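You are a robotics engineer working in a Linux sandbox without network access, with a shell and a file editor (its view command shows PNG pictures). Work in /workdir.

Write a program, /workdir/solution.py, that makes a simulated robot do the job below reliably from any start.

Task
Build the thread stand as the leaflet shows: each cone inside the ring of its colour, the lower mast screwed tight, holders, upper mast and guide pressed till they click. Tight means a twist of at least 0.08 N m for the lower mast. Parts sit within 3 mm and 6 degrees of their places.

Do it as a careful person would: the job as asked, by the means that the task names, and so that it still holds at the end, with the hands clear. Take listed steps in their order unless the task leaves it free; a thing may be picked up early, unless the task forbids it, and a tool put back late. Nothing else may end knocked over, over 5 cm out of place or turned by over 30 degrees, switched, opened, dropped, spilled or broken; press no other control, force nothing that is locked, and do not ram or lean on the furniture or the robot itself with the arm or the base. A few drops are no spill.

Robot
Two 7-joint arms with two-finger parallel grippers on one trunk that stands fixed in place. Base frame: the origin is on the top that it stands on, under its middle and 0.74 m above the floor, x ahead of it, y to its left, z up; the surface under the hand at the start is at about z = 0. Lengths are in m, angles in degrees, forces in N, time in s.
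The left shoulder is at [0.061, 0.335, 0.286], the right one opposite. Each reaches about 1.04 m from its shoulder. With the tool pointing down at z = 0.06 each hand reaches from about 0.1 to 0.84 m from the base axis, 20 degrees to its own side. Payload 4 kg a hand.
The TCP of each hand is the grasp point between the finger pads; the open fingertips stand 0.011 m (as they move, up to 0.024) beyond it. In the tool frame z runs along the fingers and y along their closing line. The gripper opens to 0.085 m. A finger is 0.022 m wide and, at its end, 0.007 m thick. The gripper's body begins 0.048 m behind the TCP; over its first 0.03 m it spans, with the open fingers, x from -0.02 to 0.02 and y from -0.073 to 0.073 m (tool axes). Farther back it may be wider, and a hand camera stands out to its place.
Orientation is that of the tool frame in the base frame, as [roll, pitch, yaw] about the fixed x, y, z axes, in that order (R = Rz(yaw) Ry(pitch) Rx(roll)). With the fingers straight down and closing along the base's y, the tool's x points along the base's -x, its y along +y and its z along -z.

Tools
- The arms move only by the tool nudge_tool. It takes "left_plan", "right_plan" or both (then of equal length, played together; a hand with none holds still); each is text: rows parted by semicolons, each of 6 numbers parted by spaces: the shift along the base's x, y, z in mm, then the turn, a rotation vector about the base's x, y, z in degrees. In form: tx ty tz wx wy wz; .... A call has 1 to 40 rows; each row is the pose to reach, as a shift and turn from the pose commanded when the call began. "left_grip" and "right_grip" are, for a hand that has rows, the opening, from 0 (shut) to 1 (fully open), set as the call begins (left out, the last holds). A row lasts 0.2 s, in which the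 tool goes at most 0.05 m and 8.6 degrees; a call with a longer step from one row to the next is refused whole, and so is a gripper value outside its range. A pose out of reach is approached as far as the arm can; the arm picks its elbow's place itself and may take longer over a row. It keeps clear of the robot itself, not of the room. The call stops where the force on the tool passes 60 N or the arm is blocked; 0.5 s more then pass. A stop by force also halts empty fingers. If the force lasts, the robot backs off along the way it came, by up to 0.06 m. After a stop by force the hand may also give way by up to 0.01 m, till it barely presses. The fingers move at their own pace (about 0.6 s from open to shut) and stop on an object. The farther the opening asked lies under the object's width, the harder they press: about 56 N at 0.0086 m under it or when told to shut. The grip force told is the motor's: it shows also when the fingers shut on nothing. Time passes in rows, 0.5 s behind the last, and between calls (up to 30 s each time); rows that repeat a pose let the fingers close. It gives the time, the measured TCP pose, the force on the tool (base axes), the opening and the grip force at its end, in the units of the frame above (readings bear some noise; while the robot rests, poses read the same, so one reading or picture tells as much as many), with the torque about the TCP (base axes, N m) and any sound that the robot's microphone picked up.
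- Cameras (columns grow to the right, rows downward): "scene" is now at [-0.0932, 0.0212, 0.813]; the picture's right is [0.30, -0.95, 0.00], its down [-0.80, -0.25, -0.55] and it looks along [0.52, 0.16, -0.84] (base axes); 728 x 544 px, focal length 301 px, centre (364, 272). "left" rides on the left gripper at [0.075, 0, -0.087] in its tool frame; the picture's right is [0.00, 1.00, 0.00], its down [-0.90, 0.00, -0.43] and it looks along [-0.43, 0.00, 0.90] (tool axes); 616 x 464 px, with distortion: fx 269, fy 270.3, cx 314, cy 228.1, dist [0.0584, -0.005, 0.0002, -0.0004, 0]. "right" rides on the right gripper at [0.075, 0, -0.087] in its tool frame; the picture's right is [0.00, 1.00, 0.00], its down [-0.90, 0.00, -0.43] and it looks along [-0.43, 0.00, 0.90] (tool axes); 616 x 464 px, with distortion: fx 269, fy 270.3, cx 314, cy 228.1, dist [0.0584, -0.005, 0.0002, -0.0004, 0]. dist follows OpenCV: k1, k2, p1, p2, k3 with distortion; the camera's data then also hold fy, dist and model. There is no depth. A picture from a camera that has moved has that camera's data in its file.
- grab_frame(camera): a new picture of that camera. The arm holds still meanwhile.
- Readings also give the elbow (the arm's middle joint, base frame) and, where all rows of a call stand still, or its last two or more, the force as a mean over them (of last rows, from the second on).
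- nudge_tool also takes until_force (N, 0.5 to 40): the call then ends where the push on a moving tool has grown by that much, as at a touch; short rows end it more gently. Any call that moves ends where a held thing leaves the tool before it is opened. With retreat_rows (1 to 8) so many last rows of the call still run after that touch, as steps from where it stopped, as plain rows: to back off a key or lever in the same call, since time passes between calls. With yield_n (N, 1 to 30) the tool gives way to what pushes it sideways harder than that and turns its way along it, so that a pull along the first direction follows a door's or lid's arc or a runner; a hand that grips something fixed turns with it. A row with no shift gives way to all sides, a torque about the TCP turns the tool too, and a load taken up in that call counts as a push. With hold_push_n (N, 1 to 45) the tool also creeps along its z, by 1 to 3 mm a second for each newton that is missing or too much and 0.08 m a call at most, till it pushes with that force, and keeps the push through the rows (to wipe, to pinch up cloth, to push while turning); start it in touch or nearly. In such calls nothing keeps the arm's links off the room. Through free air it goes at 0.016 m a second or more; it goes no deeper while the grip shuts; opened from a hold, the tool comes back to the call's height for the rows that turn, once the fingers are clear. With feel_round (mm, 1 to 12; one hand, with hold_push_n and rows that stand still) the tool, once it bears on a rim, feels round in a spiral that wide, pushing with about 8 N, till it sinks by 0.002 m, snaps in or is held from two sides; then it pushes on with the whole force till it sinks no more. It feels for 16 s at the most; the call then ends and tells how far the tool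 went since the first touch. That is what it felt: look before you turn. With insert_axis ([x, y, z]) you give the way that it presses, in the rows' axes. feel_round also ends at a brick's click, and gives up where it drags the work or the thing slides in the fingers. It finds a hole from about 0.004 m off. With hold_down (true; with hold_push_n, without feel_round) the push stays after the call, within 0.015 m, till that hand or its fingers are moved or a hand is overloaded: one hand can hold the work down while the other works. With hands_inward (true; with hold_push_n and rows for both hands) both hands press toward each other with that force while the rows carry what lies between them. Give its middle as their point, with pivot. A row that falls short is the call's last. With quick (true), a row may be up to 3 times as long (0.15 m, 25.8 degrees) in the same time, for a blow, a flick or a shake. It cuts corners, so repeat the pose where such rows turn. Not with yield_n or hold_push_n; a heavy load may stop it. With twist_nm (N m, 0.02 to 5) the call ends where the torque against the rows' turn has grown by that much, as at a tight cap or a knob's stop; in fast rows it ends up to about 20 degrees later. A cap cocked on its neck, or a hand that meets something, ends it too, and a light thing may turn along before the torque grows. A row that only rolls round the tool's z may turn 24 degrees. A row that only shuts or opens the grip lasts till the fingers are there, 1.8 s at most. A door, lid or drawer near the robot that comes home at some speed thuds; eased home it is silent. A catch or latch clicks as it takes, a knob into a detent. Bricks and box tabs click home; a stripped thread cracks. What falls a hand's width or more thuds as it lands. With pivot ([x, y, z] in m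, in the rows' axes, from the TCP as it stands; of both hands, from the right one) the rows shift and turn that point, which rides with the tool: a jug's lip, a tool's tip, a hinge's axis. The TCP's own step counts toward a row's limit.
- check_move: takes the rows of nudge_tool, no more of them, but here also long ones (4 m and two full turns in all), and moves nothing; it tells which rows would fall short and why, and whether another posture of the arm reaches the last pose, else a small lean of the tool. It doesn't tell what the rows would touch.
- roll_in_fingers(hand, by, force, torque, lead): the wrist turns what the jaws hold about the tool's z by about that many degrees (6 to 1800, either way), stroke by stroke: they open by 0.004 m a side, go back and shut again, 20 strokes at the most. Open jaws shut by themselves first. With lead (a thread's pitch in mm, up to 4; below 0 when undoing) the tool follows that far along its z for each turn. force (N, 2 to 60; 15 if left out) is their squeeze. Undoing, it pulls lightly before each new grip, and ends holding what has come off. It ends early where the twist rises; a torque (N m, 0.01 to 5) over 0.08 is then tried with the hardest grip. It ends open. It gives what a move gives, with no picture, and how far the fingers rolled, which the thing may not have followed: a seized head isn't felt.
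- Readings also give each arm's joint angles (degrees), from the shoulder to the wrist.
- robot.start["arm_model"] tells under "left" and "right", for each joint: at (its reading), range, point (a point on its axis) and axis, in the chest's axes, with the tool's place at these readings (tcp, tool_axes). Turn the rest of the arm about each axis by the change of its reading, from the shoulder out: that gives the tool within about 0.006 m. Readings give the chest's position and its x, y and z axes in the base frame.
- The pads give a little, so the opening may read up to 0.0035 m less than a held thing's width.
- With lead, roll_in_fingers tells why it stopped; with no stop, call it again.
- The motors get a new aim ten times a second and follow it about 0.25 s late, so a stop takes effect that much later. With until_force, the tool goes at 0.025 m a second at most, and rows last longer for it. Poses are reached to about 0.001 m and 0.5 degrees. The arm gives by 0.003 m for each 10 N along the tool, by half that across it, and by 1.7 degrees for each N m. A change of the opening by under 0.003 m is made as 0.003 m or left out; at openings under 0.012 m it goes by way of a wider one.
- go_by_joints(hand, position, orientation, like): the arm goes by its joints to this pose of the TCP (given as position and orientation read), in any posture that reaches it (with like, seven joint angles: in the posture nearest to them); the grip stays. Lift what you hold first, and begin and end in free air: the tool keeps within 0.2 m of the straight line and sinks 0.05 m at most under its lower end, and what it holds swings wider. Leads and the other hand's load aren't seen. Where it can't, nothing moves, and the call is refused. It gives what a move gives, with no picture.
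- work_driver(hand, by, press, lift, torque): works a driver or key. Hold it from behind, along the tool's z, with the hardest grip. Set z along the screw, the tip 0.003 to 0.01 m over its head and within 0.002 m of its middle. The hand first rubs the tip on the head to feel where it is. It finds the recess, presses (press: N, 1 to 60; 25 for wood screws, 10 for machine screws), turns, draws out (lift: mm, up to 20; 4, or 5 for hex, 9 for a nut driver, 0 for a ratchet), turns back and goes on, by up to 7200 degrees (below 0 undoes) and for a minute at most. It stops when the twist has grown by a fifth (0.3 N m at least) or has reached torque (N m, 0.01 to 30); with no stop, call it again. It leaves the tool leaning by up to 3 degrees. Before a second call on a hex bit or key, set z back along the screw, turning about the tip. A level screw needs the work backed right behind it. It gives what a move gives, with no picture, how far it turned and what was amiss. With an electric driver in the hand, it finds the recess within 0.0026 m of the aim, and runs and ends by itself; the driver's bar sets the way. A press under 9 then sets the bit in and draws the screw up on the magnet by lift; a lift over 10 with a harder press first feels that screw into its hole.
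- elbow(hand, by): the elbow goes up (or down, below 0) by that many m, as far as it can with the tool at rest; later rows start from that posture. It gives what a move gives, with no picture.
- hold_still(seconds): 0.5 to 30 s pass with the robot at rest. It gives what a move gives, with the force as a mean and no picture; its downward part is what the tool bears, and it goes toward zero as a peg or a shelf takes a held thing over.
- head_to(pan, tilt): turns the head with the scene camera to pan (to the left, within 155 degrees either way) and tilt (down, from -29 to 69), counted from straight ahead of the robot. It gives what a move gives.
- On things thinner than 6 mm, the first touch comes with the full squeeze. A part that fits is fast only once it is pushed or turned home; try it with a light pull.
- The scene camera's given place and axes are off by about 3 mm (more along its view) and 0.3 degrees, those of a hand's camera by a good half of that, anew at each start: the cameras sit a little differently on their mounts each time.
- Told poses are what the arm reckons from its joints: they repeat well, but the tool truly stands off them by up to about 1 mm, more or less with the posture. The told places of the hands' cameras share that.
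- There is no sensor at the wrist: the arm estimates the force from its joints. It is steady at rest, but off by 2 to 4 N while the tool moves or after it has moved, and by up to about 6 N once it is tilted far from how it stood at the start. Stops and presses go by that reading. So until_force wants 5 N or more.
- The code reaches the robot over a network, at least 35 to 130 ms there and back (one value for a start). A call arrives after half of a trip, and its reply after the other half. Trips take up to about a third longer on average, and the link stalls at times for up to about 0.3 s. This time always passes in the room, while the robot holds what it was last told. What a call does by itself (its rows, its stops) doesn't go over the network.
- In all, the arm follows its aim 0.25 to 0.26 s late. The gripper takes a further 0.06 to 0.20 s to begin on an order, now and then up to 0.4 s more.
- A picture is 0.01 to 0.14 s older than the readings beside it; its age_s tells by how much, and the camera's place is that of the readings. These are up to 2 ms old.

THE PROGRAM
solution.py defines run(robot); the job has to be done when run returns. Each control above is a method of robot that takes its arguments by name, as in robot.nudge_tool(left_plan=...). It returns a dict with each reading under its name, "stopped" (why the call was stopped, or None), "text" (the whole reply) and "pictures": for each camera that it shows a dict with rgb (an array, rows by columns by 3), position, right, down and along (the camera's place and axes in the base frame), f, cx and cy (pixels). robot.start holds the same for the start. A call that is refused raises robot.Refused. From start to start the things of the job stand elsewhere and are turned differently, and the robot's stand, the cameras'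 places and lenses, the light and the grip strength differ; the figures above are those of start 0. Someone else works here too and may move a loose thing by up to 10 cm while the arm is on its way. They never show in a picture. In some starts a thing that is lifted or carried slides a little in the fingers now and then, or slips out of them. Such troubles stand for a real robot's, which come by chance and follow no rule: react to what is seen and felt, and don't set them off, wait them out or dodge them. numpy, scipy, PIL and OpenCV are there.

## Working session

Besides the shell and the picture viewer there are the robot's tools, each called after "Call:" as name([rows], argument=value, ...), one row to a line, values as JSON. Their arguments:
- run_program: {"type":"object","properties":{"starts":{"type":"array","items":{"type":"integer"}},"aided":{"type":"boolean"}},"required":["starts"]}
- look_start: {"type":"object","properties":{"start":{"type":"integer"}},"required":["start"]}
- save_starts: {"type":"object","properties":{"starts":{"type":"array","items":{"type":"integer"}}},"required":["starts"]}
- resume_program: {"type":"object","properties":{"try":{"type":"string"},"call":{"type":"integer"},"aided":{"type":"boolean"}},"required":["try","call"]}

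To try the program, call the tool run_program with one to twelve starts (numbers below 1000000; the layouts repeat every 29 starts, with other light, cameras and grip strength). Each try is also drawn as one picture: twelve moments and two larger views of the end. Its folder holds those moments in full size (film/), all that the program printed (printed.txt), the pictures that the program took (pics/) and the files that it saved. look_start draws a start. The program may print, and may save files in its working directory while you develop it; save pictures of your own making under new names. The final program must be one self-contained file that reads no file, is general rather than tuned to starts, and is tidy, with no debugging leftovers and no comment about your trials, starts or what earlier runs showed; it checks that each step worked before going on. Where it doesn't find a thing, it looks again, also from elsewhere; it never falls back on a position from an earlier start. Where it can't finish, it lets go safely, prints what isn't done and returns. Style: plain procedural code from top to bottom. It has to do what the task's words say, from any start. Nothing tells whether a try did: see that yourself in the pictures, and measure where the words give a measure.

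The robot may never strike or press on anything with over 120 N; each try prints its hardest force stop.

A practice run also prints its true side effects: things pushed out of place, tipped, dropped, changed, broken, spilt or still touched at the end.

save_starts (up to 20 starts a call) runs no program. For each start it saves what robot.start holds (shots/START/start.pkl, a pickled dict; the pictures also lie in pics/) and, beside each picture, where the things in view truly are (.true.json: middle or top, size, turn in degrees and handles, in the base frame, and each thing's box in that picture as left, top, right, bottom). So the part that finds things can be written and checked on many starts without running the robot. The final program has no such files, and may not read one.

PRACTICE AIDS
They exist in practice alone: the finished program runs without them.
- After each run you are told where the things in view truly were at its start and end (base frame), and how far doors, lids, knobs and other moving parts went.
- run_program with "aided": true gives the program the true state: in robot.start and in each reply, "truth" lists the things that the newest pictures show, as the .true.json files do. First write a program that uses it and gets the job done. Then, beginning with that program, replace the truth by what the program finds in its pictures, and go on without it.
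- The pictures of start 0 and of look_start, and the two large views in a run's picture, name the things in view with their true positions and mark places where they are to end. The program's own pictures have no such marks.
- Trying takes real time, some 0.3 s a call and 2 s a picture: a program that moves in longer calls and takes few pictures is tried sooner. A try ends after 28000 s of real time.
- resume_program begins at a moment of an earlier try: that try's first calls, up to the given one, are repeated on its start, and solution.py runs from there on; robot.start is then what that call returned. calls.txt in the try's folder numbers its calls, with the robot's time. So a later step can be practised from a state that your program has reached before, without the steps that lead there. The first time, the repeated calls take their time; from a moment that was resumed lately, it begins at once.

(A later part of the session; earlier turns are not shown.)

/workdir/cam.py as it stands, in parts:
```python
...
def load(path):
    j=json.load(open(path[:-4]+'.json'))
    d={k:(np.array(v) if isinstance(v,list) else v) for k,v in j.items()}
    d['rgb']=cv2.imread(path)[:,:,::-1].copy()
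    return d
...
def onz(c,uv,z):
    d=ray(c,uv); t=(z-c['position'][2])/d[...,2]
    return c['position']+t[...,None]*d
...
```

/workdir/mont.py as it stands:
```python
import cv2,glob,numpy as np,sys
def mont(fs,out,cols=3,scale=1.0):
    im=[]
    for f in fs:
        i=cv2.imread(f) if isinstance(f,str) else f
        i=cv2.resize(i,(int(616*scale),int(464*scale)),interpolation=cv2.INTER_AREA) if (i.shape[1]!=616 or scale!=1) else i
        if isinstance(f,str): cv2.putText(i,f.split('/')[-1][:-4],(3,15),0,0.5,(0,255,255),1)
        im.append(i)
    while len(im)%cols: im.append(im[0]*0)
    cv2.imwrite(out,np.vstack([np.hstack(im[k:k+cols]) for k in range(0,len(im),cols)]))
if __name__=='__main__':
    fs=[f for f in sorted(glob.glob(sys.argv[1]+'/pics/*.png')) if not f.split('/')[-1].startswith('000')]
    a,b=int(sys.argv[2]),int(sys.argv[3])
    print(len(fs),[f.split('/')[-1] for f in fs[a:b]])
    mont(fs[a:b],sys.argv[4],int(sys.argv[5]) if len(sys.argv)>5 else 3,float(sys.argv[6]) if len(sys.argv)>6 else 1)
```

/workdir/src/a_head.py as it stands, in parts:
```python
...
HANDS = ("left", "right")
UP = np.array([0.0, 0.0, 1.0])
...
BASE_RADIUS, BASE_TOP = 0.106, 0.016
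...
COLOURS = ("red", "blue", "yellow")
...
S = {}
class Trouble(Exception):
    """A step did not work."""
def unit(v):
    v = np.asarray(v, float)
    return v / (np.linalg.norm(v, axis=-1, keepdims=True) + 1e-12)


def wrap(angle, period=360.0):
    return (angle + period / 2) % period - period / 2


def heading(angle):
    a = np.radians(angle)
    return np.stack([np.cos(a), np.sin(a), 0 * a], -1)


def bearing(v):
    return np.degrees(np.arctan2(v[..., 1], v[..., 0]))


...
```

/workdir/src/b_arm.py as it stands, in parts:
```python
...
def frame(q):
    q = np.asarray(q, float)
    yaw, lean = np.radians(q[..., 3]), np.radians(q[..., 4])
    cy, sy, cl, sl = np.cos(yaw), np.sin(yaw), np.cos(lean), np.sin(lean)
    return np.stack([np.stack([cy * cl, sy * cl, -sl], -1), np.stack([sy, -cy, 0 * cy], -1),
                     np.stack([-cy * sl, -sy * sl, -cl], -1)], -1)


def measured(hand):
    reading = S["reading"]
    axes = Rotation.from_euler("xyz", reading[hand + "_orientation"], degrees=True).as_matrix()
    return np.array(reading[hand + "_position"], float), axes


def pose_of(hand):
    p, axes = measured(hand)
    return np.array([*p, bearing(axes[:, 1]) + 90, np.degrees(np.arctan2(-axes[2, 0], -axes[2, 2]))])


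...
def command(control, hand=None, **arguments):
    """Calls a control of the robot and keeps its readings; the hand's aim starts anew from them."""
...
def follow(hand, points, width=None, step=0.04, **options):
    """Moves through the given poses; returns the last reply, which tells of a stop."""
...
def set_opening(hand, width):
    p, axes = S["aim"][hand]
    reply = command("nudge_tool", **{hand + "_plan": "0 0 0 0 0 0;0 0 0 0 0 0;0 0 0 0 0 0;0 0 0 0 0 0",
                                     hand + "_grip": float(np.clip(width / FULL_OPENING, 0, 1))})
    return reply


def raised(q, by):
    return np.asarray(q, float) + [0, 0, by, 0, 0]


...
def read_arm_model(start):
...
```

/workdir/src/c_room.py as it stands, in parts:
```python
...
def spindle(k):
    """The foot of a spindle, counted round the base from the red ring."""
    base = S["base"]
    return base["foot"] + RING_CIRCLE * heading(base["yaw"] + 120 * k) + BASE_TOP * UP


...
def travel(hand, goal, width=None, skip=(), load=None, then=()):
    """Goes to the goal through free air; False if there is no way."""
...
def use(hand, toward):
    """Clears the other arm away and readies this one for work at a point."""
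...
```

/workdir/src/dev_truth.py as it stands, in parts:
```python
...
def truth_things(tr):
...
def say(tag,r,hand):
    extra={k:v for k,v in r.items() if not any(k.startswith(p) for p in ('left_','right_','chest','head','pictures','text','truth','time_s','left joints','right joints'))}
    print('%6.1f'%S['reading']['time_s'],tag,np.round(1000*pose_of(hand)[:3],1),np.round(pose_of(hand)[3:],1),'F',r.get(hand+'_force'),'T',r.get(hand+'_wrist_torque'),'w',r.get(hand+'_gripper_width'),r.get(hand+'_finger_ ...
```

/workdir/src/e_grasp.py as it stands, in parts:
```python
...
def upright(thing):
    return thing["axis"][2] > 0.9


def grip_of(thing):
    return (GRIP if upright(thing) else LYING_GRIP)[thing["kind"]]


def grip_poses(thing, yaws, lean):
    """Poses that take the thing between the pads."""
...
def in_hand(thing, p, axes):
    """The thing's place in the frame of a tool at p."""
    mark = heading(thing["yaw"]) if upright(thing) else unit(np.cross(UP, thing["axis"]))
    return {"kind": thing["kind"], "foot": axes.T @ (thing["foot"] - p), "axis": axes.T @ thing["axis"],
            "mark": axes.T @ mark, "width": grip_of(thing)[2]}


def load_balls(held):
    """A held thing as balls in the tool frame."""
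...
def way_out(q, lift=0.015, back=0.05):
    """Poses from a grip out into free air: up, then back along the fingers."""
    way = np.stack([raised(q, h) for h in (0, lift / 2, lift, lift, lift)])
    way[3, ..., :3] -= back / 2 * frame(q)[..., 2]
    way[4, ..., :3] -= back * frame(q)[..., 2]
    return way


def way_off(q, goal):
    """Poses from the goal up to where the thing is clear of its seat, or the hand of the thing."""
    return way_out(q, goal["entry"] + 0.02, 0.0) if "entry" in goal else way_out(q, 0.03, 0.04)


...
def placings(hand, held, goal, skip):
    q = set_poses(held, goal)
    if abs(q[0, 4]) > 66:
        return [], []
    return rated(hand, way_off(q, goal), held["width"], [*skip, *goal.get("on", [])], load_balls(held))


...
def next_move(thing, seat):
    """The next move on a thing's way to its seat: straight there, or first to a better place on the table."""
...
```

View /workdir/tmp/c.png

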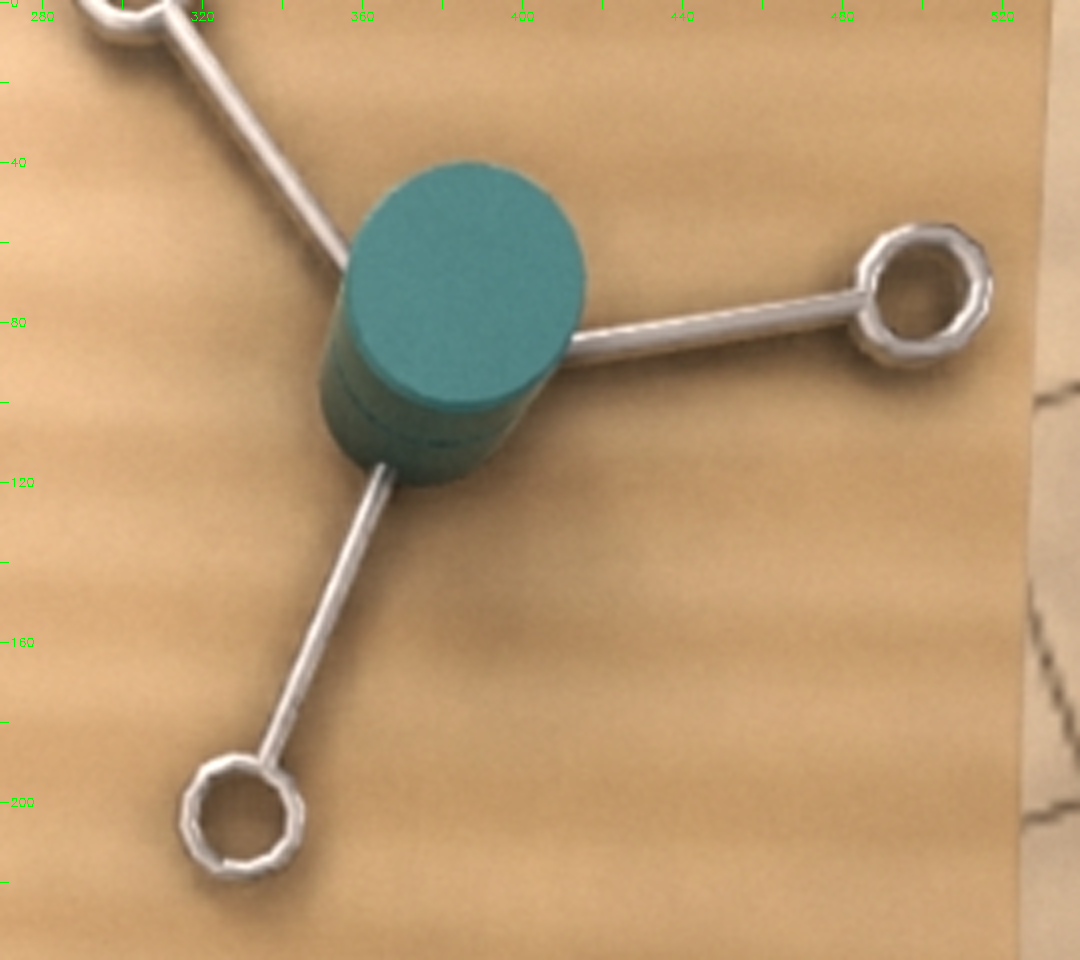

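```bash
cd /workdir && python3 - <<'EOF'
from cam import *
a=load('runs/011_start16/pics/042_right.png')
h=onz(a,(1011-616,1048-928),0.022);print(h,[np.degrees(np.arctan2(*(onz(a,uv,0.005)-h)[1::-1])) for uv in ((980-616,1020-928),(1049-616,1038-928),(996-616,1092-928))])
c=load('runs/005_start3/pics/014_left.png')
h=onz(c,(320,205),0.04);print(h,[np.degrees(np.arctan2(*(onz(c,uv,0.03)-h)[1::-1])) for uv in ((344,214),(324,230),(317,181))])
EOF
cat > src/dev_mech.py <<'EOF'
def snap(c):
    r=S['robot'].grab_frame(camera=c);S['truth']=r['truth']
    return r
NAMES={'cup':'cone cup','holder':'cone holder','lower':'lower mast','upper':'upper mast','guide':'thread guide','cone':'thread cone','base':'stand base'}
def truth_of(kind,near):
    c=[t for t in S['truth'] if NAMES[kind] in t['name']]
    return min(c,key=lambda t:np.linalg.norm(np.array(t['centre'][:2])-near[:2])) if c else None
def tsay(tag,kind,near):
    t=truth_of(kind,near);b=truth_of('base',near)
    print('   truth',tag,t and (t['centre'],t['yaw'],t['tilt'],t['foot_top_z']),'base',b and (b['centre'][:2],b['yaw']))
def pick(hand,th,poses):
    use(hand,th['foot']);w=grip_of(th)[2];wo=min(w+0.016,0.085)
    for q in poses[:6]:
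        way=way_out(q)
        if travel(hand,way[-1],wo,then=[q]): break
    else: raise Trouble('no route')
    snap(hand);tsay('pre',th['kind'],th['foot'])
    t=truth_of(th['kind'],th['foot'])
    if th['kind']!='lower' or upright(th):
        c=np.array(t['centre']);
        if th['kind']=='guide': th['yaw']=t['yaw']-90;c-=0.015*heading(th['yaw'])
        if np.linalg.norm(c[:2]-th['foot'][:2])>0.015: th['foot'][:2]=c[:2];print('moved');return None
        th['foot'][:2]=c[:2];q=grip_poses(th,[q[3]],q[4])[0];way=way_out(q)
    q[3]=pose_of(hand)[3]+wrap(q[3]-pose_of(hand)[3]);way=way_out(q)
    say('down',follow(hand,[way[2],way[0]],step=0.015),hand)
    snap(hand)
    say('grip',set_opening(hand,w-UNDER[th['kind']]),hand)
    held=in_hand(th,*measured(hand));held['foot'][1]=0
    snap(hand)
    say('lift',follow(hand,[way[2],way[4]],step=0.015),hand)
    return held
UNDER={'cup':0.004,'holder':0.008,'cone':0.004,'lower':0.01,'upper':0.01,'guide':0.01}
def carry(hand,th,held,goal):
    poses,worth=placings(hand,held,goal,[th])
    for q in poses[:6]:
        way=way_off(q,goal)
        if travel(hand,way[-1],skip=[th],load=load_balls(held),then=[q]): break
    else: raise Trouble('no route')
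    q[3]=pose_of(hand)[3]+wrap(q[3]-pose_of(hand)[3])
    return q
def set_down(hand,th,held,goal):
    q=carry(hand,th,held,goal);way=way_off(q,goal)
    follow(hand,[way[2],raised(q,0.01)],step=0.015);snap(hand)
    say('touch',follow(hand,[raised(q,-0.005)],step=0.002,until_force=6),hand)
    say('open',set_opening(hand,held['width']+0.016),hand)
    follow(hand,[way[2],way[4]],step=0.015)
    th.update(foot=goal['foot'].copy(),axis=goal['axis'].copy())
    if upright(th): th['yaw']=bearing(frame(q)@held['mark'])
    snap(hand);tsay('set',th['kind'],th['foot'])
def fit(hand,th,held,seat):
    q=carry(hand,th,held,seat);kind=th['kind']
    print('seat z',round(1000*q[2],1))
    say('hover',follow(hand,[raised(q,seat['entry']+0.006)],step=0.01),hand)
    snap(hand);tsay('hover',kind,seat['foot'])
    r=follow(hand,[raised(q,-0.004)],step=0.003,until_force=8);say('down',r,hand)
    snap(hand);tsay('down',kind,seat['foot'])
    if pose_of(hand)[2]-q[2]>seat['entry']-0.004 and kind!='cone':
        r=command('nudge_tool',**{hand+'_plan':'0 0 0 0 0 0;0 0 0 0 0 0;0 0 0 0 0 0'},hold_push_n=10,feel_round=4);S['aim'][hand]=measured(hand);say('feel',r,hand);print(r['text'][:400])
        q[:2]=pose_of(hand)[:2]
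        r=follow(hand,[raised(q,-0.004)],step=0.003,until_force=8);say('down',r,hand)
        snap(hand);tsay('felt',kind,seat['foot'])
    if kind=='lower':
        for k in range(2):
            r=command('roll_in_fingers',hand,by=1800,force=25,torque=0.15,lead=1.25);say('roll',r,hand);print(r['text'][:300])
            snap(hand);tsay('rolled',kind,seat['foot'])
            if 'twist' in str(r['stopped']) or 'tight' in r['text']: break
    elif kind in('holder','upper','guide'):
        q[:2]=pose_of(hand)[:2]
        r=follow(hand,[raised(q,-0.016)],step=0.002,until_force=40);say('press',r,hand)
        snap(hand);tsay('pressed',kind,seat['foot'])
    say('open',set_opening(hand,held['width']+0.014),hand)
    follow(hand,[raised(pose_of(hand),0.06)],step=0.02)
    th.update(foot=seat['foot'].copy(),axis=UP.copy(),fitted=True)
    snap(hand);tsay('end',kind,seat['foot'])
def install(th,seat):
    for _ in range(6):
        t0=time.time();worth,hand,poses,goal=next_move(th,seat)
        print('PLAN',th['kind'],hand,round(worth,4),np.round(poses[0],3),np.round(goal['foot'],3),np.round(goal['axis'],2),round(time.time()-t0,1))
        held=pick(hand,th,poses)
        if held is None: continue
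        if goal is seat: return fit(hand,th,held,seat)
        set_down(hand,th,held,goal)
def run(robot):
    S.update(robot=robot,reading=dict(robot.start),parked={h:False for h in HANDS})
    read_arm_model(robot.start);S['aim']={h:measured(h) for h in HANDS}
    truth_things(robot.start['truth'])
    S['base']['foot'][:2]=[0.2838,-0.1373];S['base']['yaw']=178.7
    of=lambda k:[t for t in S['things'] if t['kind']==k]
    m=of('lower')[0]
    m['foot']=np.array([0.4305,-0.380,0.0115]);m['axis']=unit([-0.0896,0.0433,0.0105])
    g=of('guide')[0];g['yaw']-=90;g['foot']-=0.015*heading(g['yaw'])
    b=S['base'];seat=lambda kind,foot,entry,on:{'kind':kind,'foot':foot,'axis':UP,'yaw':b['yaw'],'entry':entry,'on':on}
    install(m,seat('lower',b['foot']+BASE_TOP*UP,0.012,[b]))
    for k,t in enumerate(of('cup')): install(t,seat('cup',spindle(k),0.051,[b]))
    for k,t in enumerate(of('holder')): install(t,seat('holder',spindle(k)+0.003*UP,0.048,[b,of('cup')[k]]))
    for k,c in enumerate(COLOURS): install([t for t in of('cone') if t['colour']==c][0],seat('cone',spindle(k)+0.006*UP,0.046,[b,of('cup')[k],of('holder')[k]]))
    install(of('upper')[0],seat('upper',b['foot']+0.101*UP,0.014,[m,b]))
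    install(g,seat('guide',b['foot']+0.175*UP,0.011,[of('upper')[0]]))
EOF
sed -i "s/    print('%6.1f'%S\['reading'\]\['time_s'\],tag.*/    extra={k:(str(v)[:60] if k=='stopped' else v) for k,v in extra.items() if v and not k.startswith('stopped in')}\n    print('%6.1f'%S['reading']['time_s'],tag,np.round(1000*pose_of(hand)[:3],1),np.round(pose_of(hand)[3:],1),'F',r.get(hand+'_force'),'T',r.get(hand+'_wrist_torque'),'w',r.get(hand+'_gripper_width'),r.get(hand+'_finger_force'),extra or '')/" src/dev_truth.py
cat src/a_head.py src/b_arm.py src/c_room.py src/e_grasp.py src/dev_truth.py src/dev_mech.py > solution.py
cat > tmp/t.py <<'EOF'
import pickle,json,time
exec(open('solution.py').read())
st=pickle.load(open('shots/3/start.pkl','rb'))
tr=[v for v in json.load(open('shots/3/pics/000_scene.true.json')).values() if isinstance(v,list)][0]
S.update(reading=st);read_arm_model(st);truth_things(tr)
of=lambda k:[t for t in S['things'] if t['kind']==k]
m=of('lower')[0]
m['foot']=np.array([0.4305,-0.380,0.0115]);m['axis']=unit([-0.0896,0.0433,0.0105])
g=of('guide')[0];g['yaw']-=90;g['foot']-=0.015*heading(g['yaw'])
b=S['base'];seat=lambda kind,foot,entry,on:{'kind':kind,'foot':foot,'axis':UP,'yaw':b['yaw'],'entry':entry,'on':on}
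def install(th,seat):
    for _ in range(5):
        t0=time.time();worth,hand,poses,goal=next_move(th,seat)
        print('PLAN',th['kind'],hand,round(worth,4),np.round(poses[0],3),np.round(goal['foot'],3),np.round(goal['axis'],2),round(time.time()-t0,1))
        th.update(foot=goal['foot'].copy(),axis=goal['axis'].copy())
        if goal is seat: return
np.set_printoptions(suppress=True)
install(m,seat('lower',b['foot']+BASE_TOP*UP,0.012,[b]))
for k,t in enumerate(of('cup')): install(t,seat('cup',spindle(k),0.051,[b]))
for k,t in enumerate(of('holder')): install(t,seat('holder',spindle(k)+0.003*UP,0.048,[b,of('cup')[k]]))
for k,c in enumerate(COLOURS): install([t for t in of('cone') if t['colour']==c][0],seat('cone',spindle(k)+0.006*UP,0.046,[b,of('cup')[k],of('holder')[k]]))
install(of('upper')[0],seat('upper',b['foot']+0.101*UP,0.014,[m,b]))
install(g,seat('guide',b['foot']+0.175*UP,0.011,[of('upper')[0]]))
EOF
python3 tmp/t.py
```

```text
[0.19960867 0.23293781 0.022     ] [np.float64(167.513217650471), np.float64(44.8495569920331), np.float64(-71.85115328142788)]
[0.40605912 0.21075779 0.04      ] [np.float64(70.69230184172605), np.float64(9.933600572103218), np.float64(-173.1290925720518)]
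PLAN lower right 0.0028 [  0.386  -0.358   0.031 334.207   0.   ] [0.207 0.015 0.012] [ 0.87  0.5  -0.05] 34.6
PLAN lower left 0.0054 [  0.256   0.043   0.028 210.    -35.   ] [0.25 0.04 0.  ] [0. 0. 1.] 0.5
PLAN lower right 0.0075 [ 0.25   0.04   0.084 60.     0.   ] [ 0.283 -0.137  0.016] [0. 0. 1.] 0.1
PLAN cup left 0.0066 [  0.319   0.129   0.021 320.      0.   ] [ 0.223 -0.136  0.016] [0. 0. 1.] 0.2
PLAN cup right 0.0063 [ 0.133  0.045  0.021 70.     0.   ] [ 0.312 -0.189  0.016] [0. 0. 1.] 0.2
PLAN cup left 0.0067 [  0.341   0.023   0.021 290.      0.   ] [ 0.314 -0.086  0.016] [0. 0. 1.] 0.2
PLAN holder right 0.007 [ 0.235  0.143  0.039 85.     0.   ] [ 0.223 -0.136  0.019] [0. 0. 1.] 0.1
PLAN holder right 0.0068 [  0.146   0.189   0.039 407.      0.   ] [ 0.312 -0.189  0.019] [0. 0. 1.] 0.1
PLAN holder right 0.0062 [  0.407   0.211   0.039 131.      0.   ] [ 0.314 -0.086  0.019] [0. 0. 1.] 0.1
PLAN cone right 0.0072 [  0.361  -0.461   0.092 340.      0.   ] [ 0.223 -0.136  0.022] [0. 0. 1.] 0.2
PLAN cone right 0.0067 [  0.453  -0.479   0.092 250.      0.   ] [ 0.312 -0.189  0.022] [0. 0. 1.] 0.2
PLAN cone right 0.0066 [  0.164  -0.367   0.088 340.     30.   ] [0.21 0.06 0.  ] [0. 0. 1.] 0.9
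PLAN cone right 0.0073 [ 0.21   0.06   0.092 70.     0.   ] [ 0.314 -0.086  0.022] [0. 0. 1.] 0.2
PLAN upper right 0.0008 [ 0.336 -0.346  0.086  0.     0.   ] [ 0.283 -0.137  0.101] [0. 0. 1.] 3.2
PLAN guide left 0.0069 [ 0.343  0.347  0.035 10.     0.   ] [ 0.283 -0.137  0.175] [0. 0. 1.] 0.2
```

Call:
run_program(starts=[3], aided=true)

```text
start 3: the program ran to its end; ended at 605 s after 302 calls; force stops 0; side effects: none; picture: runs/012_start3/film.png
truly, at the start (base frame, m): thread stand base middle [0.283, -0.137, 0.034], turned -91.0 degrees; cone cup middle [0.319, 0.129, 0.006], turned -60.0 degrees; red thread cone middle [0.361, -0.461, 0.05], turned 55.0 degrees; cone cup middle [0.133, 0.045, 0.006], turned -134.0 degrees; blue thread cone middle [0.453, -0.479, 0.05], turned 29.0 degrees; cone cup middle [0.341, 0.023, 0.006], turned -104.0 degrees; yellow thread cone middle [0.159, -0.365, 0.05], turned -85.0 degrees; cone holder middle [0.235, 0.143, 0.02], turned -155.0 degrees; cone holder middle [0.146, 0.189, 0.02], turned 107.0 degrees; cone holder middle [0.407, 0.211, 0.02], turned -49.0 degrees; lower mast middle [0.385, -0.358, 0.016], turned -102.0 degrees; upper mast middle [0.336, -0.346, 0.055], turned -80.0 degrees; thread guide middle [0.357, 0.342, 0.011], turned 70.0 degrees; music box leaflet middle [0.586, 0.215, 0.133], turned 90.0 degrees; thread stand leaflet middle [0.615, -0.232, 0.133], turned -90.0 degrees; peg block middle [0.332, -0.318, 0.011], turned -80.0 degrees
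truly, at the end (base frame, m): thread stand base middle [0.283, -0.137, 0.034], turned -91.0 degrees; cone cup middle [0.224, -0.136, 0.022], turned -60.0 degrees; red thread cone middle [0.224, -0.136, 0.07], turned 115.0 degrees; cone cup middle [0.312, -0.19, 0.022], turned -124.0 degrees; blue thread cone middle [0.313, -0.19, 0.07], turned 119.0 degrees; cone cup middle [0.315, -0.086, 0.022], turned -124.0 degrees; yellow thread cone middle [0.315, -0.086, 0.07], turned -25.0 degrees; cone holder middle [0.312, -0.19, 0.04], turned 150.0 degrees; lower mast middle [0.283, -0.137, 0.066], turned -165.0 degrees; upper mast middle [0.283, -0.137, 0.144], turned -38.0 degrees; thread guide middle [0.29, -0.15, 0.187], turned 29.0 degrees; peg block middle [0.331, -0.319, 0.011], turned -81.0 degrees; thread stand leaflet middle [0.615, -0.232, 0.133], turned -90.0 degrees; small yellow t-shirt middle [0.176, -0.79, 0.034], its own corners (two of the hem, then the upper outer ends) [[0.08, -0.825, 0.007], [0.17, -0.831, 0.003], [0.245, -0.861, 0.002], [0.143, -0.695, 0.002]], the middle of its top edge [0.277, -0.753, 0.01], 23% lying open
 
 557.2 grip [ 334.7 -346.6   85.3] [ 0.  -0.1] F [0.4, 0.6, 0.8] T [-0.1, 0.04, 0.04] w 0.0149 49.3 
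 559.0 lift [ 334.8 -346.8  151.5] [ 0.  -0.1] F [-0.7, -0.1, -0.4] T [0.16, -0.13, -0.1] w 0.0149 49.4 
seat z 174.3
 564.5 hover [ 283.6 -137.   193.9] [40.1 -0.1] F [-0.5, 0.3, 0.8] T [-0.13, -0.24, 0.11] w 0.0149 49.6 
   truth hover ([0.284, -0.137, 0.164], -40.0, 0, [0.121, 0.207]) base ([0.283, -0.137], -91.0)
 566.7 down [ 283.1 -137.6  175.6] [40.1 -0.1] F [-1.6, -0.3, 2.0] T [-0.09, -0.2, 0.13] w 0.0149 49.9 {'stopped': 'stopped in row 8 (right hand): the force on the tool changed'}
   truth down ([0.284, -0.137, 0.145], -40.0, 0, [0.102, 0.188]) base ([0.283, -0.137], -91.0)
 569.1 press [ 283.1 -136.8  172.5] [40.  -0.1] F [-8.9, -8.0, 38.9] T [0.06, -0.09, 0.1] w 0.0149 49.0 {'heard': 'snap'}
   truth pressed ([0.283, -0.137, 0.144], -38.0, 0, [0.101, 0.187]) base ([0.283, -0.137], -91.0)
 571.1 open [ 282.9 -137.   172.4] [40. -0.] F [-1.3, -0.6, 1.2] T [0.11, -0.31, 0.13] w 0.0293 0.0 
   truth end ([0.283, -0.137, 0.144], -38.0, 0, [0.101, 0.187]) base ([0.283, -0.137], -91.0)
PLAN guide left 0.0069 [ 0.343  0.347  0.035 10.     0.   ] [ 0.284 -0.137  0.175] [0. 0. 1.] 0.3
   truth pre ([0.357, 0.342, 0.011], 70.0, 0, [0.0, 0.022]) base ([0.283, -0.137], -91.0)
 588.7 down [342.3 347.   35.2] [10.  -0.1] F [1.3, -0.5, 1.9] T [0.0, 0.26, 0.05] w 0.0413 0.1 
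 590.5 grip [342.3 347.   35.5] [10.  -0.2] F [1.5, -0.5, 2.1] T [0.01, 0.28, 0.03] w 0.0259 51.5 
 592.4 lift [342.6 346.8 101. ] [10.  -0.2] F [-1.1, 0.0, -0.4] T [-0.04, -0.11, -0.1] w 0.0259 50.7 
seat z 210.5
 596.5 hover [ 283.3 -137.   228. ] [-31.3   0. ] F [0.6, -0.5, 1.6] T [0.01, 0.19, 0.0] w 0.0259 50.9 
   truth hover ([0.291, -0.151, 0.203], 29.0, 0, [0.192, 0.215]) base ([0.283, -0.137], -91.0)
 598.9 down [ 283.2 -136.9  213.1] [-31.3  -0. ] F [-0.5, -0.4, 2.5] T [-0.02, 0.41, -0.22] w 0.0259 51.0 {'stopped': 'stopped in row 8 (left hand): the force on the tool changed '}
   truth down ([0.291, -0.151, 0.189], 29.0, 0, [0.177, 0.2]) base ([0.283, -0.137], -91.0)
 601.5 press [ 282.6 -137.3  211.7] [-31.4  -0.8] F [-4.6, 7.0, 31.5] T [0.08, 0.34, -0.12] w 0.0259 51.7 {'heard': 'snap'}
   truth pressed ([0.291, -0.151, 0.187], 29.0, 0, [0.176, 0.199]) base ([0.283, -0.137], -91.0)
 604.0 open [ 282.3 -136.8  211.7] [-31.4  -0.7] F [-0.1, 0.0, 1.5] T [-0.09, 0.14, -0.11] w 0.0391 0.0 
   truth end ([0.29, -0.15, 0.187], 29.0, 0, [0.176, 0.198]) base ([0.283, -0.137], -91.0)
```

```bash
cd /workdir && cut -c1-260 runs/012_start3/printed.txt | grep -v -E "truth (pre|hover) | lift | open | hover " | sed 's/stopped in row \([0-9]*\) ([a-z]* hand): the force on the tool changed/force/' | head -135
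```

```text
PLAN lower right 0.0028 [ 3.86000e-01 -3.58000e-01  3.10000e-02  3.34207e+02  0.00000e+00] [0.207 0.015 0.012] [ 0.87  0.5  -0.05] 34.6
  47.9 down [ 385.3 -358.3   30.7] [-25.8   0.2] F [-0.1, 0.7, 0.2] T [-0.04, -0.11, 0.2] w 0.0312 0.1 
  49.7 grip [ 385.5 -358.5   30.9] [-25.8   0.1] F [0.0, 0.4, 0.3] T [-0.06, -0.09, 0.2] w 0.0149 48.3 
  62.3 touch [252.5  41.   25.7] [209.9  -8.9] F [-0.2, -0.2, 1.5] T [0.03, -0.11, 0.18] w 0.0149 48.5 {'stopped': 'force'}
   truth set ([0.251, 0.041, 0.01], 111.0, 93, [-0.01, 0.029]) base ([0.283, -0.137], -91.0)
PLAN lower left 0.0054 [ 2.56e-01  4.30e-02  2.80e-02  2.10e+02 -3.50e+01] [0.25 0.04 0.  ] [0. 0. 1.] 0.5
  87.5 down [255.7  43.5  27.7] [209.9 -35.2] F [-0.1, 0.1, 1.6] T [0.16, -0.04, -0.15] w 0.0312 0.1 
  89.3 grip [255.7  43.3  27.5] [209.9 -35.2] F [-0.3, 0.4, 2.2] T [0.11, -0.03, -0.13] w 0.0149 49.8 
  98.7 touch [237.9  25.5  54.3] [230.1  57.3] F [-0.3, -1.1, -0.9] T [0.12, -0.16, -0.14] w 0.0149 50.2 {'stopped': 'force '}
   truth set ([0.249, 0.039, 0.05], -150.0, 0, [0.0, 0.099]) base ([0.283, -0.137], -91.0)
PLAN lower right 0.0075 [2.5e-01 4.0e-02 8.4e-02 6.0e+01 0.0e+00] [ 0.284 -0.137  0.016] [0. 0. 1.] 0.1
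 125.2 down [249.2  38.7  84.4] [59.7  0.4] F [0.7, -0.9, 0.5] T [0.14, 0.08, 0.02] w 0.0312 0.1 
 127.1 grip [249.4  39.6  84.4] [59.7 -0.1] F [0.6, -1.1, 0.3] T [0.27, -0.01, 0.01] w 0.0149 51.4 
seat z 100.4
 132.9 down [ 285.3 -137.   112.1] [39.8  0.1] F [0.3, -0.6, -0.9] T [0.08, 0.13, 0.04] w 0.0149 51.2 {'stopped': 'force'}
   truth down ([0.285, -0.138, 0.077], -170.0, 0, [0.028, 0.127]) base ([0.283, -0.137], -91.0)
 138.8 feel [ 283.6 -136.7  105.3] [39.4 -0.2] F [0.3, -1.3, -0.8] T [0.2, -0.02, 0.01] w 0.0149 51.2 {'stopped': 'stopped in row 3 (right hand): it sank and bears again, or i', 'the right tool went since the first touch': [-0.0002, 0.0, 0.0]}
time_s: 138.8
left_position: [-0.032, 0.584, 0.3599]
left_orientation: [-179.9, -0.2, 110.2]
left_force: [-0.8, 0.1, 0.5]
left_mean force: [-0.84, 0.22, 0.43]
left_wrist_torque: [-0.14, -0.02, -0.1]
left_gripper_width: 0.0312
left_finger_force: 0.1
left_joint angles: [-105.0, -6.1, 4.5, 102.4, 0.6, 83.5, -0.8]
left_elbow: [0.0662, 0.2861, 0.7041]
right_position: [0.2836, -0.1367, 0.1053]
right_ori
 139.9 down [ 283.6 -136.7  105.3] [39.6 -0.2] F [0.2, -0.6, -0.9] T [0.14, -0.05, -0.04] w 0.0149 51.1 {'stopped': 'force'}
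   truth felt ([0.283, -0.137, 0.071], -171.0, 0, [0.021, 0.12]) base ([0.283, -0.137], -91.0)
 204.5 roll [ 283.2 -137.2  102. ] [159.5  -0.6] F [-0.1, -0.4, 0.2] T [0.05, -0.14, -0.04] w 0.0223 0.1 {'fingers rolled': 960.0, 'strokes': 6}
time_s: 204.5
left_position: [-0.0319, 0.584, 0.3599]
left_orientation: [-179.9, -0.2, 110.2]
left_force: [-0.7, 0.2, 0.5]
left_mean force: [-0.66, 0.18, 0.47]
left_wrist_torque: [-0.17, 0.01, -0.1]
left_gripper_width: 0.0312
left_finger_force: 0.0
left_joint angles: [-104.9, -6.1, 4.5, 102.4, 0.6, 
   truth rolled ([0.283, -0.137, 0.067], -52.0, 0, [0.018, 0.117]) base ([0.283, -0.137], -91.0)
 256.4 roll [ 283.1 -137.1   99.2] [-87.5  -0. ] F [0.3, 0.1, -0.6] T [0.04, 0.03, -0.06] w 0.0223 0.0 {'stopped': 'the twist at the wrist rose to the torque asked for', 'fingers rolled': 476.0, 'strokes': 5}
time_s: 256.4
left_position: [-0.0319, 0.584, 0.3599]
left_orientation: [-179.9, -0.2, 110.2]
left_force: [-0.5, 0.2, 0.4]
left_mean force: [-0.5, 0.11, 0.45]
left_wrist_torque: [-0.16, 0.02, -0.1]
left_gripper_width: 0.0312
left_finger_force: 0.1
left_joint angles: [-104.9, -6.1, 4.6, 102.4, 0.6, 8
   truth rolled ([0.283, -0.137, 0.066], -165.0, 0, [0.016, 0.115]) base ([0.283, -0.137], -91.0)
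   truth end ([0.283, -0.137, 0.066], -165.0, 0, [0.016, 0.115]) base ([0.283, -0.137], -91.0)
PLAN cup left 0.0067 [3.19e-01 1.29e-01 2.10e-02 3.20e+02 0.00e+00] [ 0.224 -0.136  0.016] [0. 0. 1.] 0.2
 281.8 down [319.1 129.3  20.6] [-39.8  -0.1] F [0.0, 0.4, 1.0] T [-0.12, 0.01, -0.05] w 0.0732 0.1 
 283.6 grip [319.1 129.3  21. ] [-39.8  -0.2] F [-0.3, 0.0, 1.3] T [-0.08, -0.02, -0.04] w 0.0581 32.0 
seat z 37.0
 293.7 down [ 223.6 -135.8   36.9] [-39.8  -0.1] F [-1.0, 0.2, 3.0] T [-0.03, 0.0, -0.15] w 0.0581 32.3 {'stopped': 'force'}
   truth down ([0.224, -0.136, 0.022], -60.0, 0, [0.016, 0.028]) base ([0.283, -0.137], -91.0)
   truth end ([0.224, -0.136, 0.022], -60.0, 0, [0.016, 0.028]) base ([0.283, -0.137], -91.0)
PLAN cup right 0.0063 [1.33e-01 4.50e-02 2.10e-02 7.00e+01 0.00e+00] [ 0.313 -0.19   0.016] [0. 0. 1.] 0.2
 320.7 down [132.3  45.1  21.1] [69.9  0. ] F [-0.8, -1.0, 0.5] T [0.16, -0.15, 0.0] w 0.0737 0.1 
 322.8 grip [133.1  45.1  21.4] [70.4 -0. ] F [-0.7, -1.3, 0.2] T [0.19, -0.19, -0.01] w 0.0581 31.4 
seat z 37.4
 333.6 down [ 312.4 -189.9   37.3] [79.7 -0.1] F [-0.4, -1.1, 1.2] T [0.17, -0.11, 0.03] w 0.0581 31.1 {'stopped': 'stopped in row 21 (right hand): the force on the tool change'}
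   truth down ([0.313, -0.19, 0.022], -124.0, 0, [0.016, 0.028]) base ([0.283, -0.137], -91.0)
   truth end ([0.313, -0.19, 0.022], -124.0, 0, [0.016, 0.028]) base ([0.283, -0.137], -91.0)
PLAN cup left 0.0068 [3.41e-01 2.30e-02 2.10e-02 2.90e+02 0.00e+00] [ 0.315 -0.086  0.016] [0. 0. 1.] 0.2
 356.2 down [342.2  23.1  21.8] [-70.    0.1] F [0.9, -1.1, 1.3] T [0.07, 0.25, -0.15] w 0.0739 0.0 
 357.9 grip [341.7  23.1  21.6] [-70.    0.2] F [1.6, -1.9, 0.1] T [0.22, 0.39, -0.16] w 0.0569 26.9 
seat z 37.6
 366.7 down [314.9 -86.   37.6] [-89.9   0.2] F [-0.6, 0.0, 2.3] T [0.05, -0.04, 0.1] w 0.0569 27.5 {'stopped': 'force'}
   truth down ([0.315, -0.086, 0.022], -124.0, 0, [0.016, 0.028]) base ([0.283, -0.137], -91.0)
   truth end ([0.315, -0.086, 0.022], -124.0, 0, [0.016, 0.028]) base ([0.283, -0.137], -91.0)
PLAN holder right 0.007 [2.35e-01 1.43e-01 3.90e-02 8.50e+01 0.00e+00] [ 0.224 -0.136  0.019] [0. 0. 1.] 0.1
 391.0 down [235.9 142.5  39.2] [85. -0.] F [-1.4, -0.3, 0.7] T [0.11, -0.21, 0.04] w 0.0487 0.1 
 393.5 grip [234.8 142.4  39. ] [84.9 -0. ] F [-1.3, -0.7, 0.5] T [0.19, -0.22, -0.01] w 0.036 55.2 
seat z 58.0
 401.5 down [ 222.6 -136.3   84.1] [20.  -0.1] F [-1.4, 0.0, -0.6] T [0.06, -0.21, 0.08] w 0.036 54.7 {'stopped': 'stopped in row 12 (right hand): the force on the tool change'}
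   truth down ([0.224, -0.136, 0.065], 140.0, 1, [0.044, 0.086]) base ([0.283, -0.137], -91.0)
 406.5 press [ 222.2 -136.2   58.9] [20.1 -0.1] F [-1.2, -0.4, 1.4] T [0.0, -0.24, 0.0] w 0.036 54.6 {'stopped': 'stopped in row 22 (right hand): the force on the tool change', 'heard': 'snap'}
   truth pressed ([0.223, -0.136, 0.04], 140.0, 0, [0.02, 0.06]) base ([0.283, -0.137], -91.0)
   truth end ([0.223, -0.136, 0.04], 140.0, 0, [0.02, 0.06]) base ([0.283, -0.137], -91.0)
PLAN holder right 0.0068 [1.46e-01 1.89e-01 3.90e-02 4.07e+02 0.00e+00] [ 0.313 -0.19   0.019] [0. 0. 1.] 0.1
 413.6 down [145.7 189.3  38.3] [46.8  0.2] F [-0.5, 0.3, 0.0] T [0.05, -0.06, 0.15] w 0.0497 0.1 
 415.4 grip [146.1 189.2  38.6] [46.8  0.2] F [-0.3, 0.2, 0.2] T [0.04, -0.05, 0.11] w 0.0365 55.6 
seat z 57.6
 425.6 down [ 312.1 -189.2   82.1] [90.   0.1] F [-1.3, 0.4, -1.3] T [0.11, -0.22, -0.02] w 0.0365 55.6 {'stopped': 'stopped in row 12 (right hand): the force on the tool change'}
   truth down ([0.312, -0.19, 0.063], 150.0, 1, [0.043, 0.084]) base ([0.283, -0.137], -91.0)
 430.4 press [ 311.4 -188.7   58.7] [90.1  0.3] F [-2.7, 1.0, 1.9] T [0.12, 0.08, -0.05] w 0.0365 56.0 {'stopped': 'stopped in row 21 (right hand): the force on the tool change', 'heard': 'snap'}
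   truth pressed ([0.312, -0.19, 0.04], 150.0, 0, [0.02, 0.06]) base ([0.283, -0.137], -91.0)
   truth end ([0.312, -0.19, 0.04], 150.0, 0, [0.02, 0.06]) base ([0.283, -0.137], -91.0)
PLAN holder right 0.0062 [4.07e-01 2.11e-01 3.90e-02 1.31e+02 0.00e+00] [ 0.315 -0.086  0.019] [0. 0. 1.] 0.1
 441.0 down [408.2 211.3  38.5] [131.1  -0. ] F [-0.8, -0.3, 0.0] T [0.03, -0.21, -0.05] w 0.0499 0.1 
 442.8 grip [407.6 210.6  39.3] [131.1  -0. ] F [-0.8, 0.2, -0.2] T [0.05, -0.22, -0.12] w 0.036 54.4 
seat z 58.3
 451.8 down [313.7 -86.6  84.9] [30.1 -0.1] F [-1.7, 0.1, -1.3] T [0.22, -0.26, 0.0] w 0.036 54.9 {'stopped': 'stopped in row 12 (right hand): the force on the tool change'}
   truth down ([0.315, -0.086, 0.065], -149.0, 1, [0.045, 0.086]) base ([0.283, -0.137], -91.0)
 457.0 press [313.2 -86.4  59.2] [30.1 -0.1] F [-2.1, -0.1, 0.3] T [0.2, 0.01, 0.01] w 0.036 55.1 {'stopped': 'stopped in row 22 (right hand): the force on the tool change', 'heard': 'snap'}
   truth pressed ([0.314, -0.086, 0.04], -149.0, 0, [0.02, 0.06]) base ([0.283, -0.137], -91.0)
   truth end ([0.314, -0.086, 0.04], -149.0, 0, [0.02, 0.06]) base ([0.283, -0.137], -91.0)
PLAN cone right 0.0072 [ 3.61e-01 -4.61e-01  9.20e-02  3.40e+02  0.00e+00] [ 0.224 -0.136  0.022] [0. 0. 1.] 0.2
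 464.4 down [ 361.5 -460.8   92.1] [-20.1   0.2] F [-1.5, -1.0, 0.1] T [0.19, -0.29, 0.0] w 0.0557 0.1 
 466.5 grip [ 361.6 -460.9   92. ] [-20.1   0.1] F [-1.4, -1.0, 0.4] T [0.18, -0.28, 0.01] w 0.0377 9.4 
seat z 114.0
 477.7 down [ 225.  -136.   111.9] [39.8 -0. ] F [0.2, 0.6, 0.3] T [0.07, -0.07, 0.16] w 0.0377 10.0 {'stopped': 'stopped in row 19 (right hand): the force on the tool change'}
   truth down ([0.224, -0.136, 0.07], 115.0, 0, [0.02, 0.12]) base ([0.283, -0.137], -91.0)
   truth end ([0.224, -0.136, 0.07], 115.0, 0, [0.02, 0.12]) base ([0.283, -0.137], -91.0)
PLAN cone right 0.0067 [ 4.53e-01 -4.79e-01  9.20e-02  2.50e+02  0.00e+00] [ 0.313 -0.19   0.022] [0. 0. 1.] 0.2
 489.1 down [ 452.7 -479.1   91.5] [250.3   0.3] F [-0.6, 0.9, 0.2] T [-0.03, -0.12, -0.04] w 0.0545 0.1 
 490.9 grip [ 452.6 -478.9   91.4] [249.8  -0.3] F [-1.0, 0.1, 0.2] T [0.02, -0.11, -0.12] w 0.0384 16.3 
seat z 113.4
 502.4 down [ 313.  -190.3  111.6] [-20.   -0.7] F [-0.5, -1.8, 5.4] T [0.12, -0.07, 0.18] w 0.0384 16.5 
   truth down ([0.313, -0.19, 0.07], 119.0, 0, [0.02, 0.12]) base ([0.283, -0.137], -91.0)
   truth end ([0.313, -0.19, 0.07], 119.0, 0, [0.02, 0.12]) base ([0.283, -0.137], -91.0)
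PLAN cone right 0.0066 [ 1.64e-01 -3.67e-01  8.80e-02  3.40e+02  3.00e+01] [0.21 0.06 0.  ] [0. 0. 1.] 0.8
 510.8 down [ 164.4 -366.7   87.3] [-20.1  30.1] F [-1.1, -0.9, 1.4] T [0.05, -0.44, 0.13] w 0.0569 0.1 
 513.2 grip [ 163.6 -366.6   87.1] [-20.1  30. ] F [-0.5, -0.3, 1.7] T [0.08, -0.33, 0.06] w 0.0401 26.3 
 524.2 touch [211.   64.6  87.1] [70. 30.] F [-0.2, 0.0, 0.7] T [0.11, -0.26, 0.16] w 0.0401 27.0 {'stopped': 'force'}
   truth set ([0.209, 0.059, 0.05], 5.0, 0, [0.0, 0.1]) base ([0.283, -0.137], -91.0)
PLAN cone right 0.0073 [2.1e-01 6.0e-02 9.2e-02 7.0e+01 0.0e+00] [ 0.315 -0.086  0.022] [0. 0. 1.] 0.4
 532.9 down [208.5  59.   91.6] [70.2 -0.1] F [-0.8, 0.8, 0.0] T [0.02, -0.11, 0.08] w 0.0559 0.1 
 534.5 grip [209.7  59.4  91.9] [70.2 -0.1] F [-0.6, 0.6, 0.0] T [-0.02, -0.05, 0.03] w 0.0389 20.5 
seat z 113.9
 544.9 down [315.6 -86.  111.9] [40.  -0.2] F [-1.0, -0.1, 5.4] T [-0.07, -0.18, 0.01] w 0.0389 20.5 
   truth down ([0.315, -0.086, 0.07], -25.0, 0, [0.02, 0.12]) base ([0.283, -0.137], -91.0)
   truth end ([0.315, -0.086, 0.07], -25.0, 0, [0.02, 0.12]) base ([0.283, -0.137], -91.0)
PLAN upper right 0.0008 [ 0.336 -0.346  0.086  0.     0.   ] [ 0.284 -0.137  0.101] [0. 0. 1.] 3.4
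 555.4 down [ 334.7 -346.7   85.1] [0. 0.] F [0.1, 0.7, 0.7] T [-0.11, -0.02, 0.05] w 0.0312 0.0 
 557.2 grip [ 334.7 -346.6   85.3] [ 0.  -0.1] F [0.4, 0.6, 0.8] T [-0.1, 0.04, 0.04] w 0.0149 49.3 
seat z 174.3
 566.7 down [ 283.1 -137.6  175.6] [40.1 -0.1] F [-1.6, -0.3, 2.0] T [-0.09, -0.2, 0.13] w 0.0149 49.9 {'stopped': 'force'}
   truth down ([0.284, -0.137, 0.145], -40.0, 0, [0.102, 0.188]) base ([0.283, -0.137], -91.0)
 569.1 press [ 283.1 -136.8  172.5] [40.  -0.1] F [-8.9, -8.0, 38.9] T [0.06, -0.09, 0.1] w 0.0149 49.0 {'heard': 'snap'}
```

View /workdir/runs/012_start3/film.png

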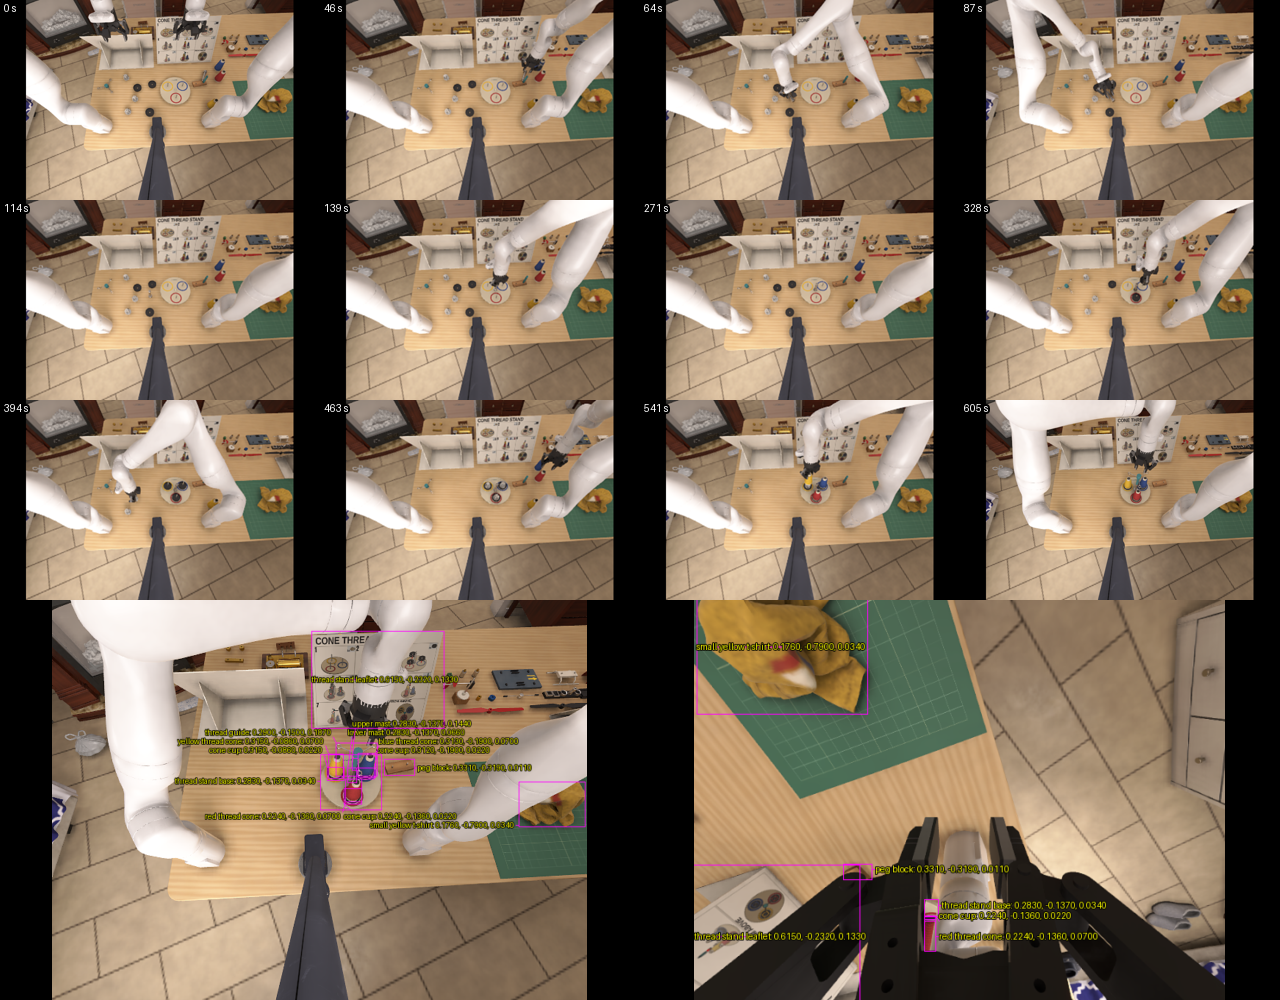

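```bash
cd /workdir
python3 - <<'EOF'
import glob,cv2
from mont import mont
fs=[f for f in sorted(glob.glob('/workdir/runs/012_start3/pics/*.png')) if not f.split('/')[-1].startswith('000')]
print(len(fs),[f.split('/')[-1][:-4] for f in fs])
mont(fs[:20],'tmp/m.jpg',4,0.8)
EOF
```

```text
95 ['011_right', '013_right', '015_right', '022_right', '027_right', '036_left', '039_left', '041_left', '047_left', '052_left', '061_right', '063_right', '065_right', '071_right', '073_right', '077_right', '080_right', '083_right', '086_right', '094_left', '096_left', '098_left', '104_left', '106_left', '109_left', '117_right', '119_right', '121_right', '127_right', '129_right', '132_right', '140_left', '142_left', '144_left', '149_left', '151_left', '154_left', '162_right', '164_right', '167_right', '172_right', '174_right', '176_right', '179_right', '182_right', '184_right', '187_right', '192_right', '194_right', '196_right', '199_right', '203_right', '205_right', '207_right', '212_right', '214_right', '216_right', '219_right', '223_right', '225_right', '227_right', '232_right', '234_right', '237_right', '241_right', '243_right', '245_right', '250_right', '252_right', '255_right', '258_right', '260_right', '263_right', '268_right', '272_right', '275_right', '277_right', '279_right', '285_right', '287_right', '290_right', '293_right', '295_right', '297_right', '302_right', '304_right', '307_right', '310_right', '317_left', '319_left', '321_left', '326_left', '328_left', '331_left', '334_left']
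```

View /workdir/tmp/m.jpg

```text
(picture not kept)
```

```bash
cd /workdir && python3 - <<'EOF'
import glob,cv2
from mont import mont
n='096_left 098_left 104_left 109_left 162_right 167_right 172_right 179_right 223_right 227_right 232_right 237_right 293_right 297_right 302_right 310_right 317_left 321_left 326_left 334_left'.split()
mont(['runs/012_start3/pics/%s.png'%k for k in n],'tmp/m.jpg',4,0.8)
EOF
```

```text
(no output)
```

View /workdir/tmp/m.jpg

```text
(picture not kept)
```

```bash
cd /workdir && python3 - <<'EOF'
import glob,cv2,json
from mont import mont
out=[]
for r in sorted(glob.glob('runs/009_start0')+glob.glob('runs/010*')+glob.glob('runs/011*')):
    fs=[f for f in sorted(glob.glob(r+'/pics/*.png')) if not f.split('/')[-1].startswith('000') and 'scene' not in f]
    if not fs: continue
    i=cv2.imread(fs[-1]);cv2.putText(i,r[5:],(3,25),0,0.9,(0,255,255),2);out.append(i)
mont(out[:16],'tmp/m.jpg',4,0.8)
EOF
```

```text
(no output)
```

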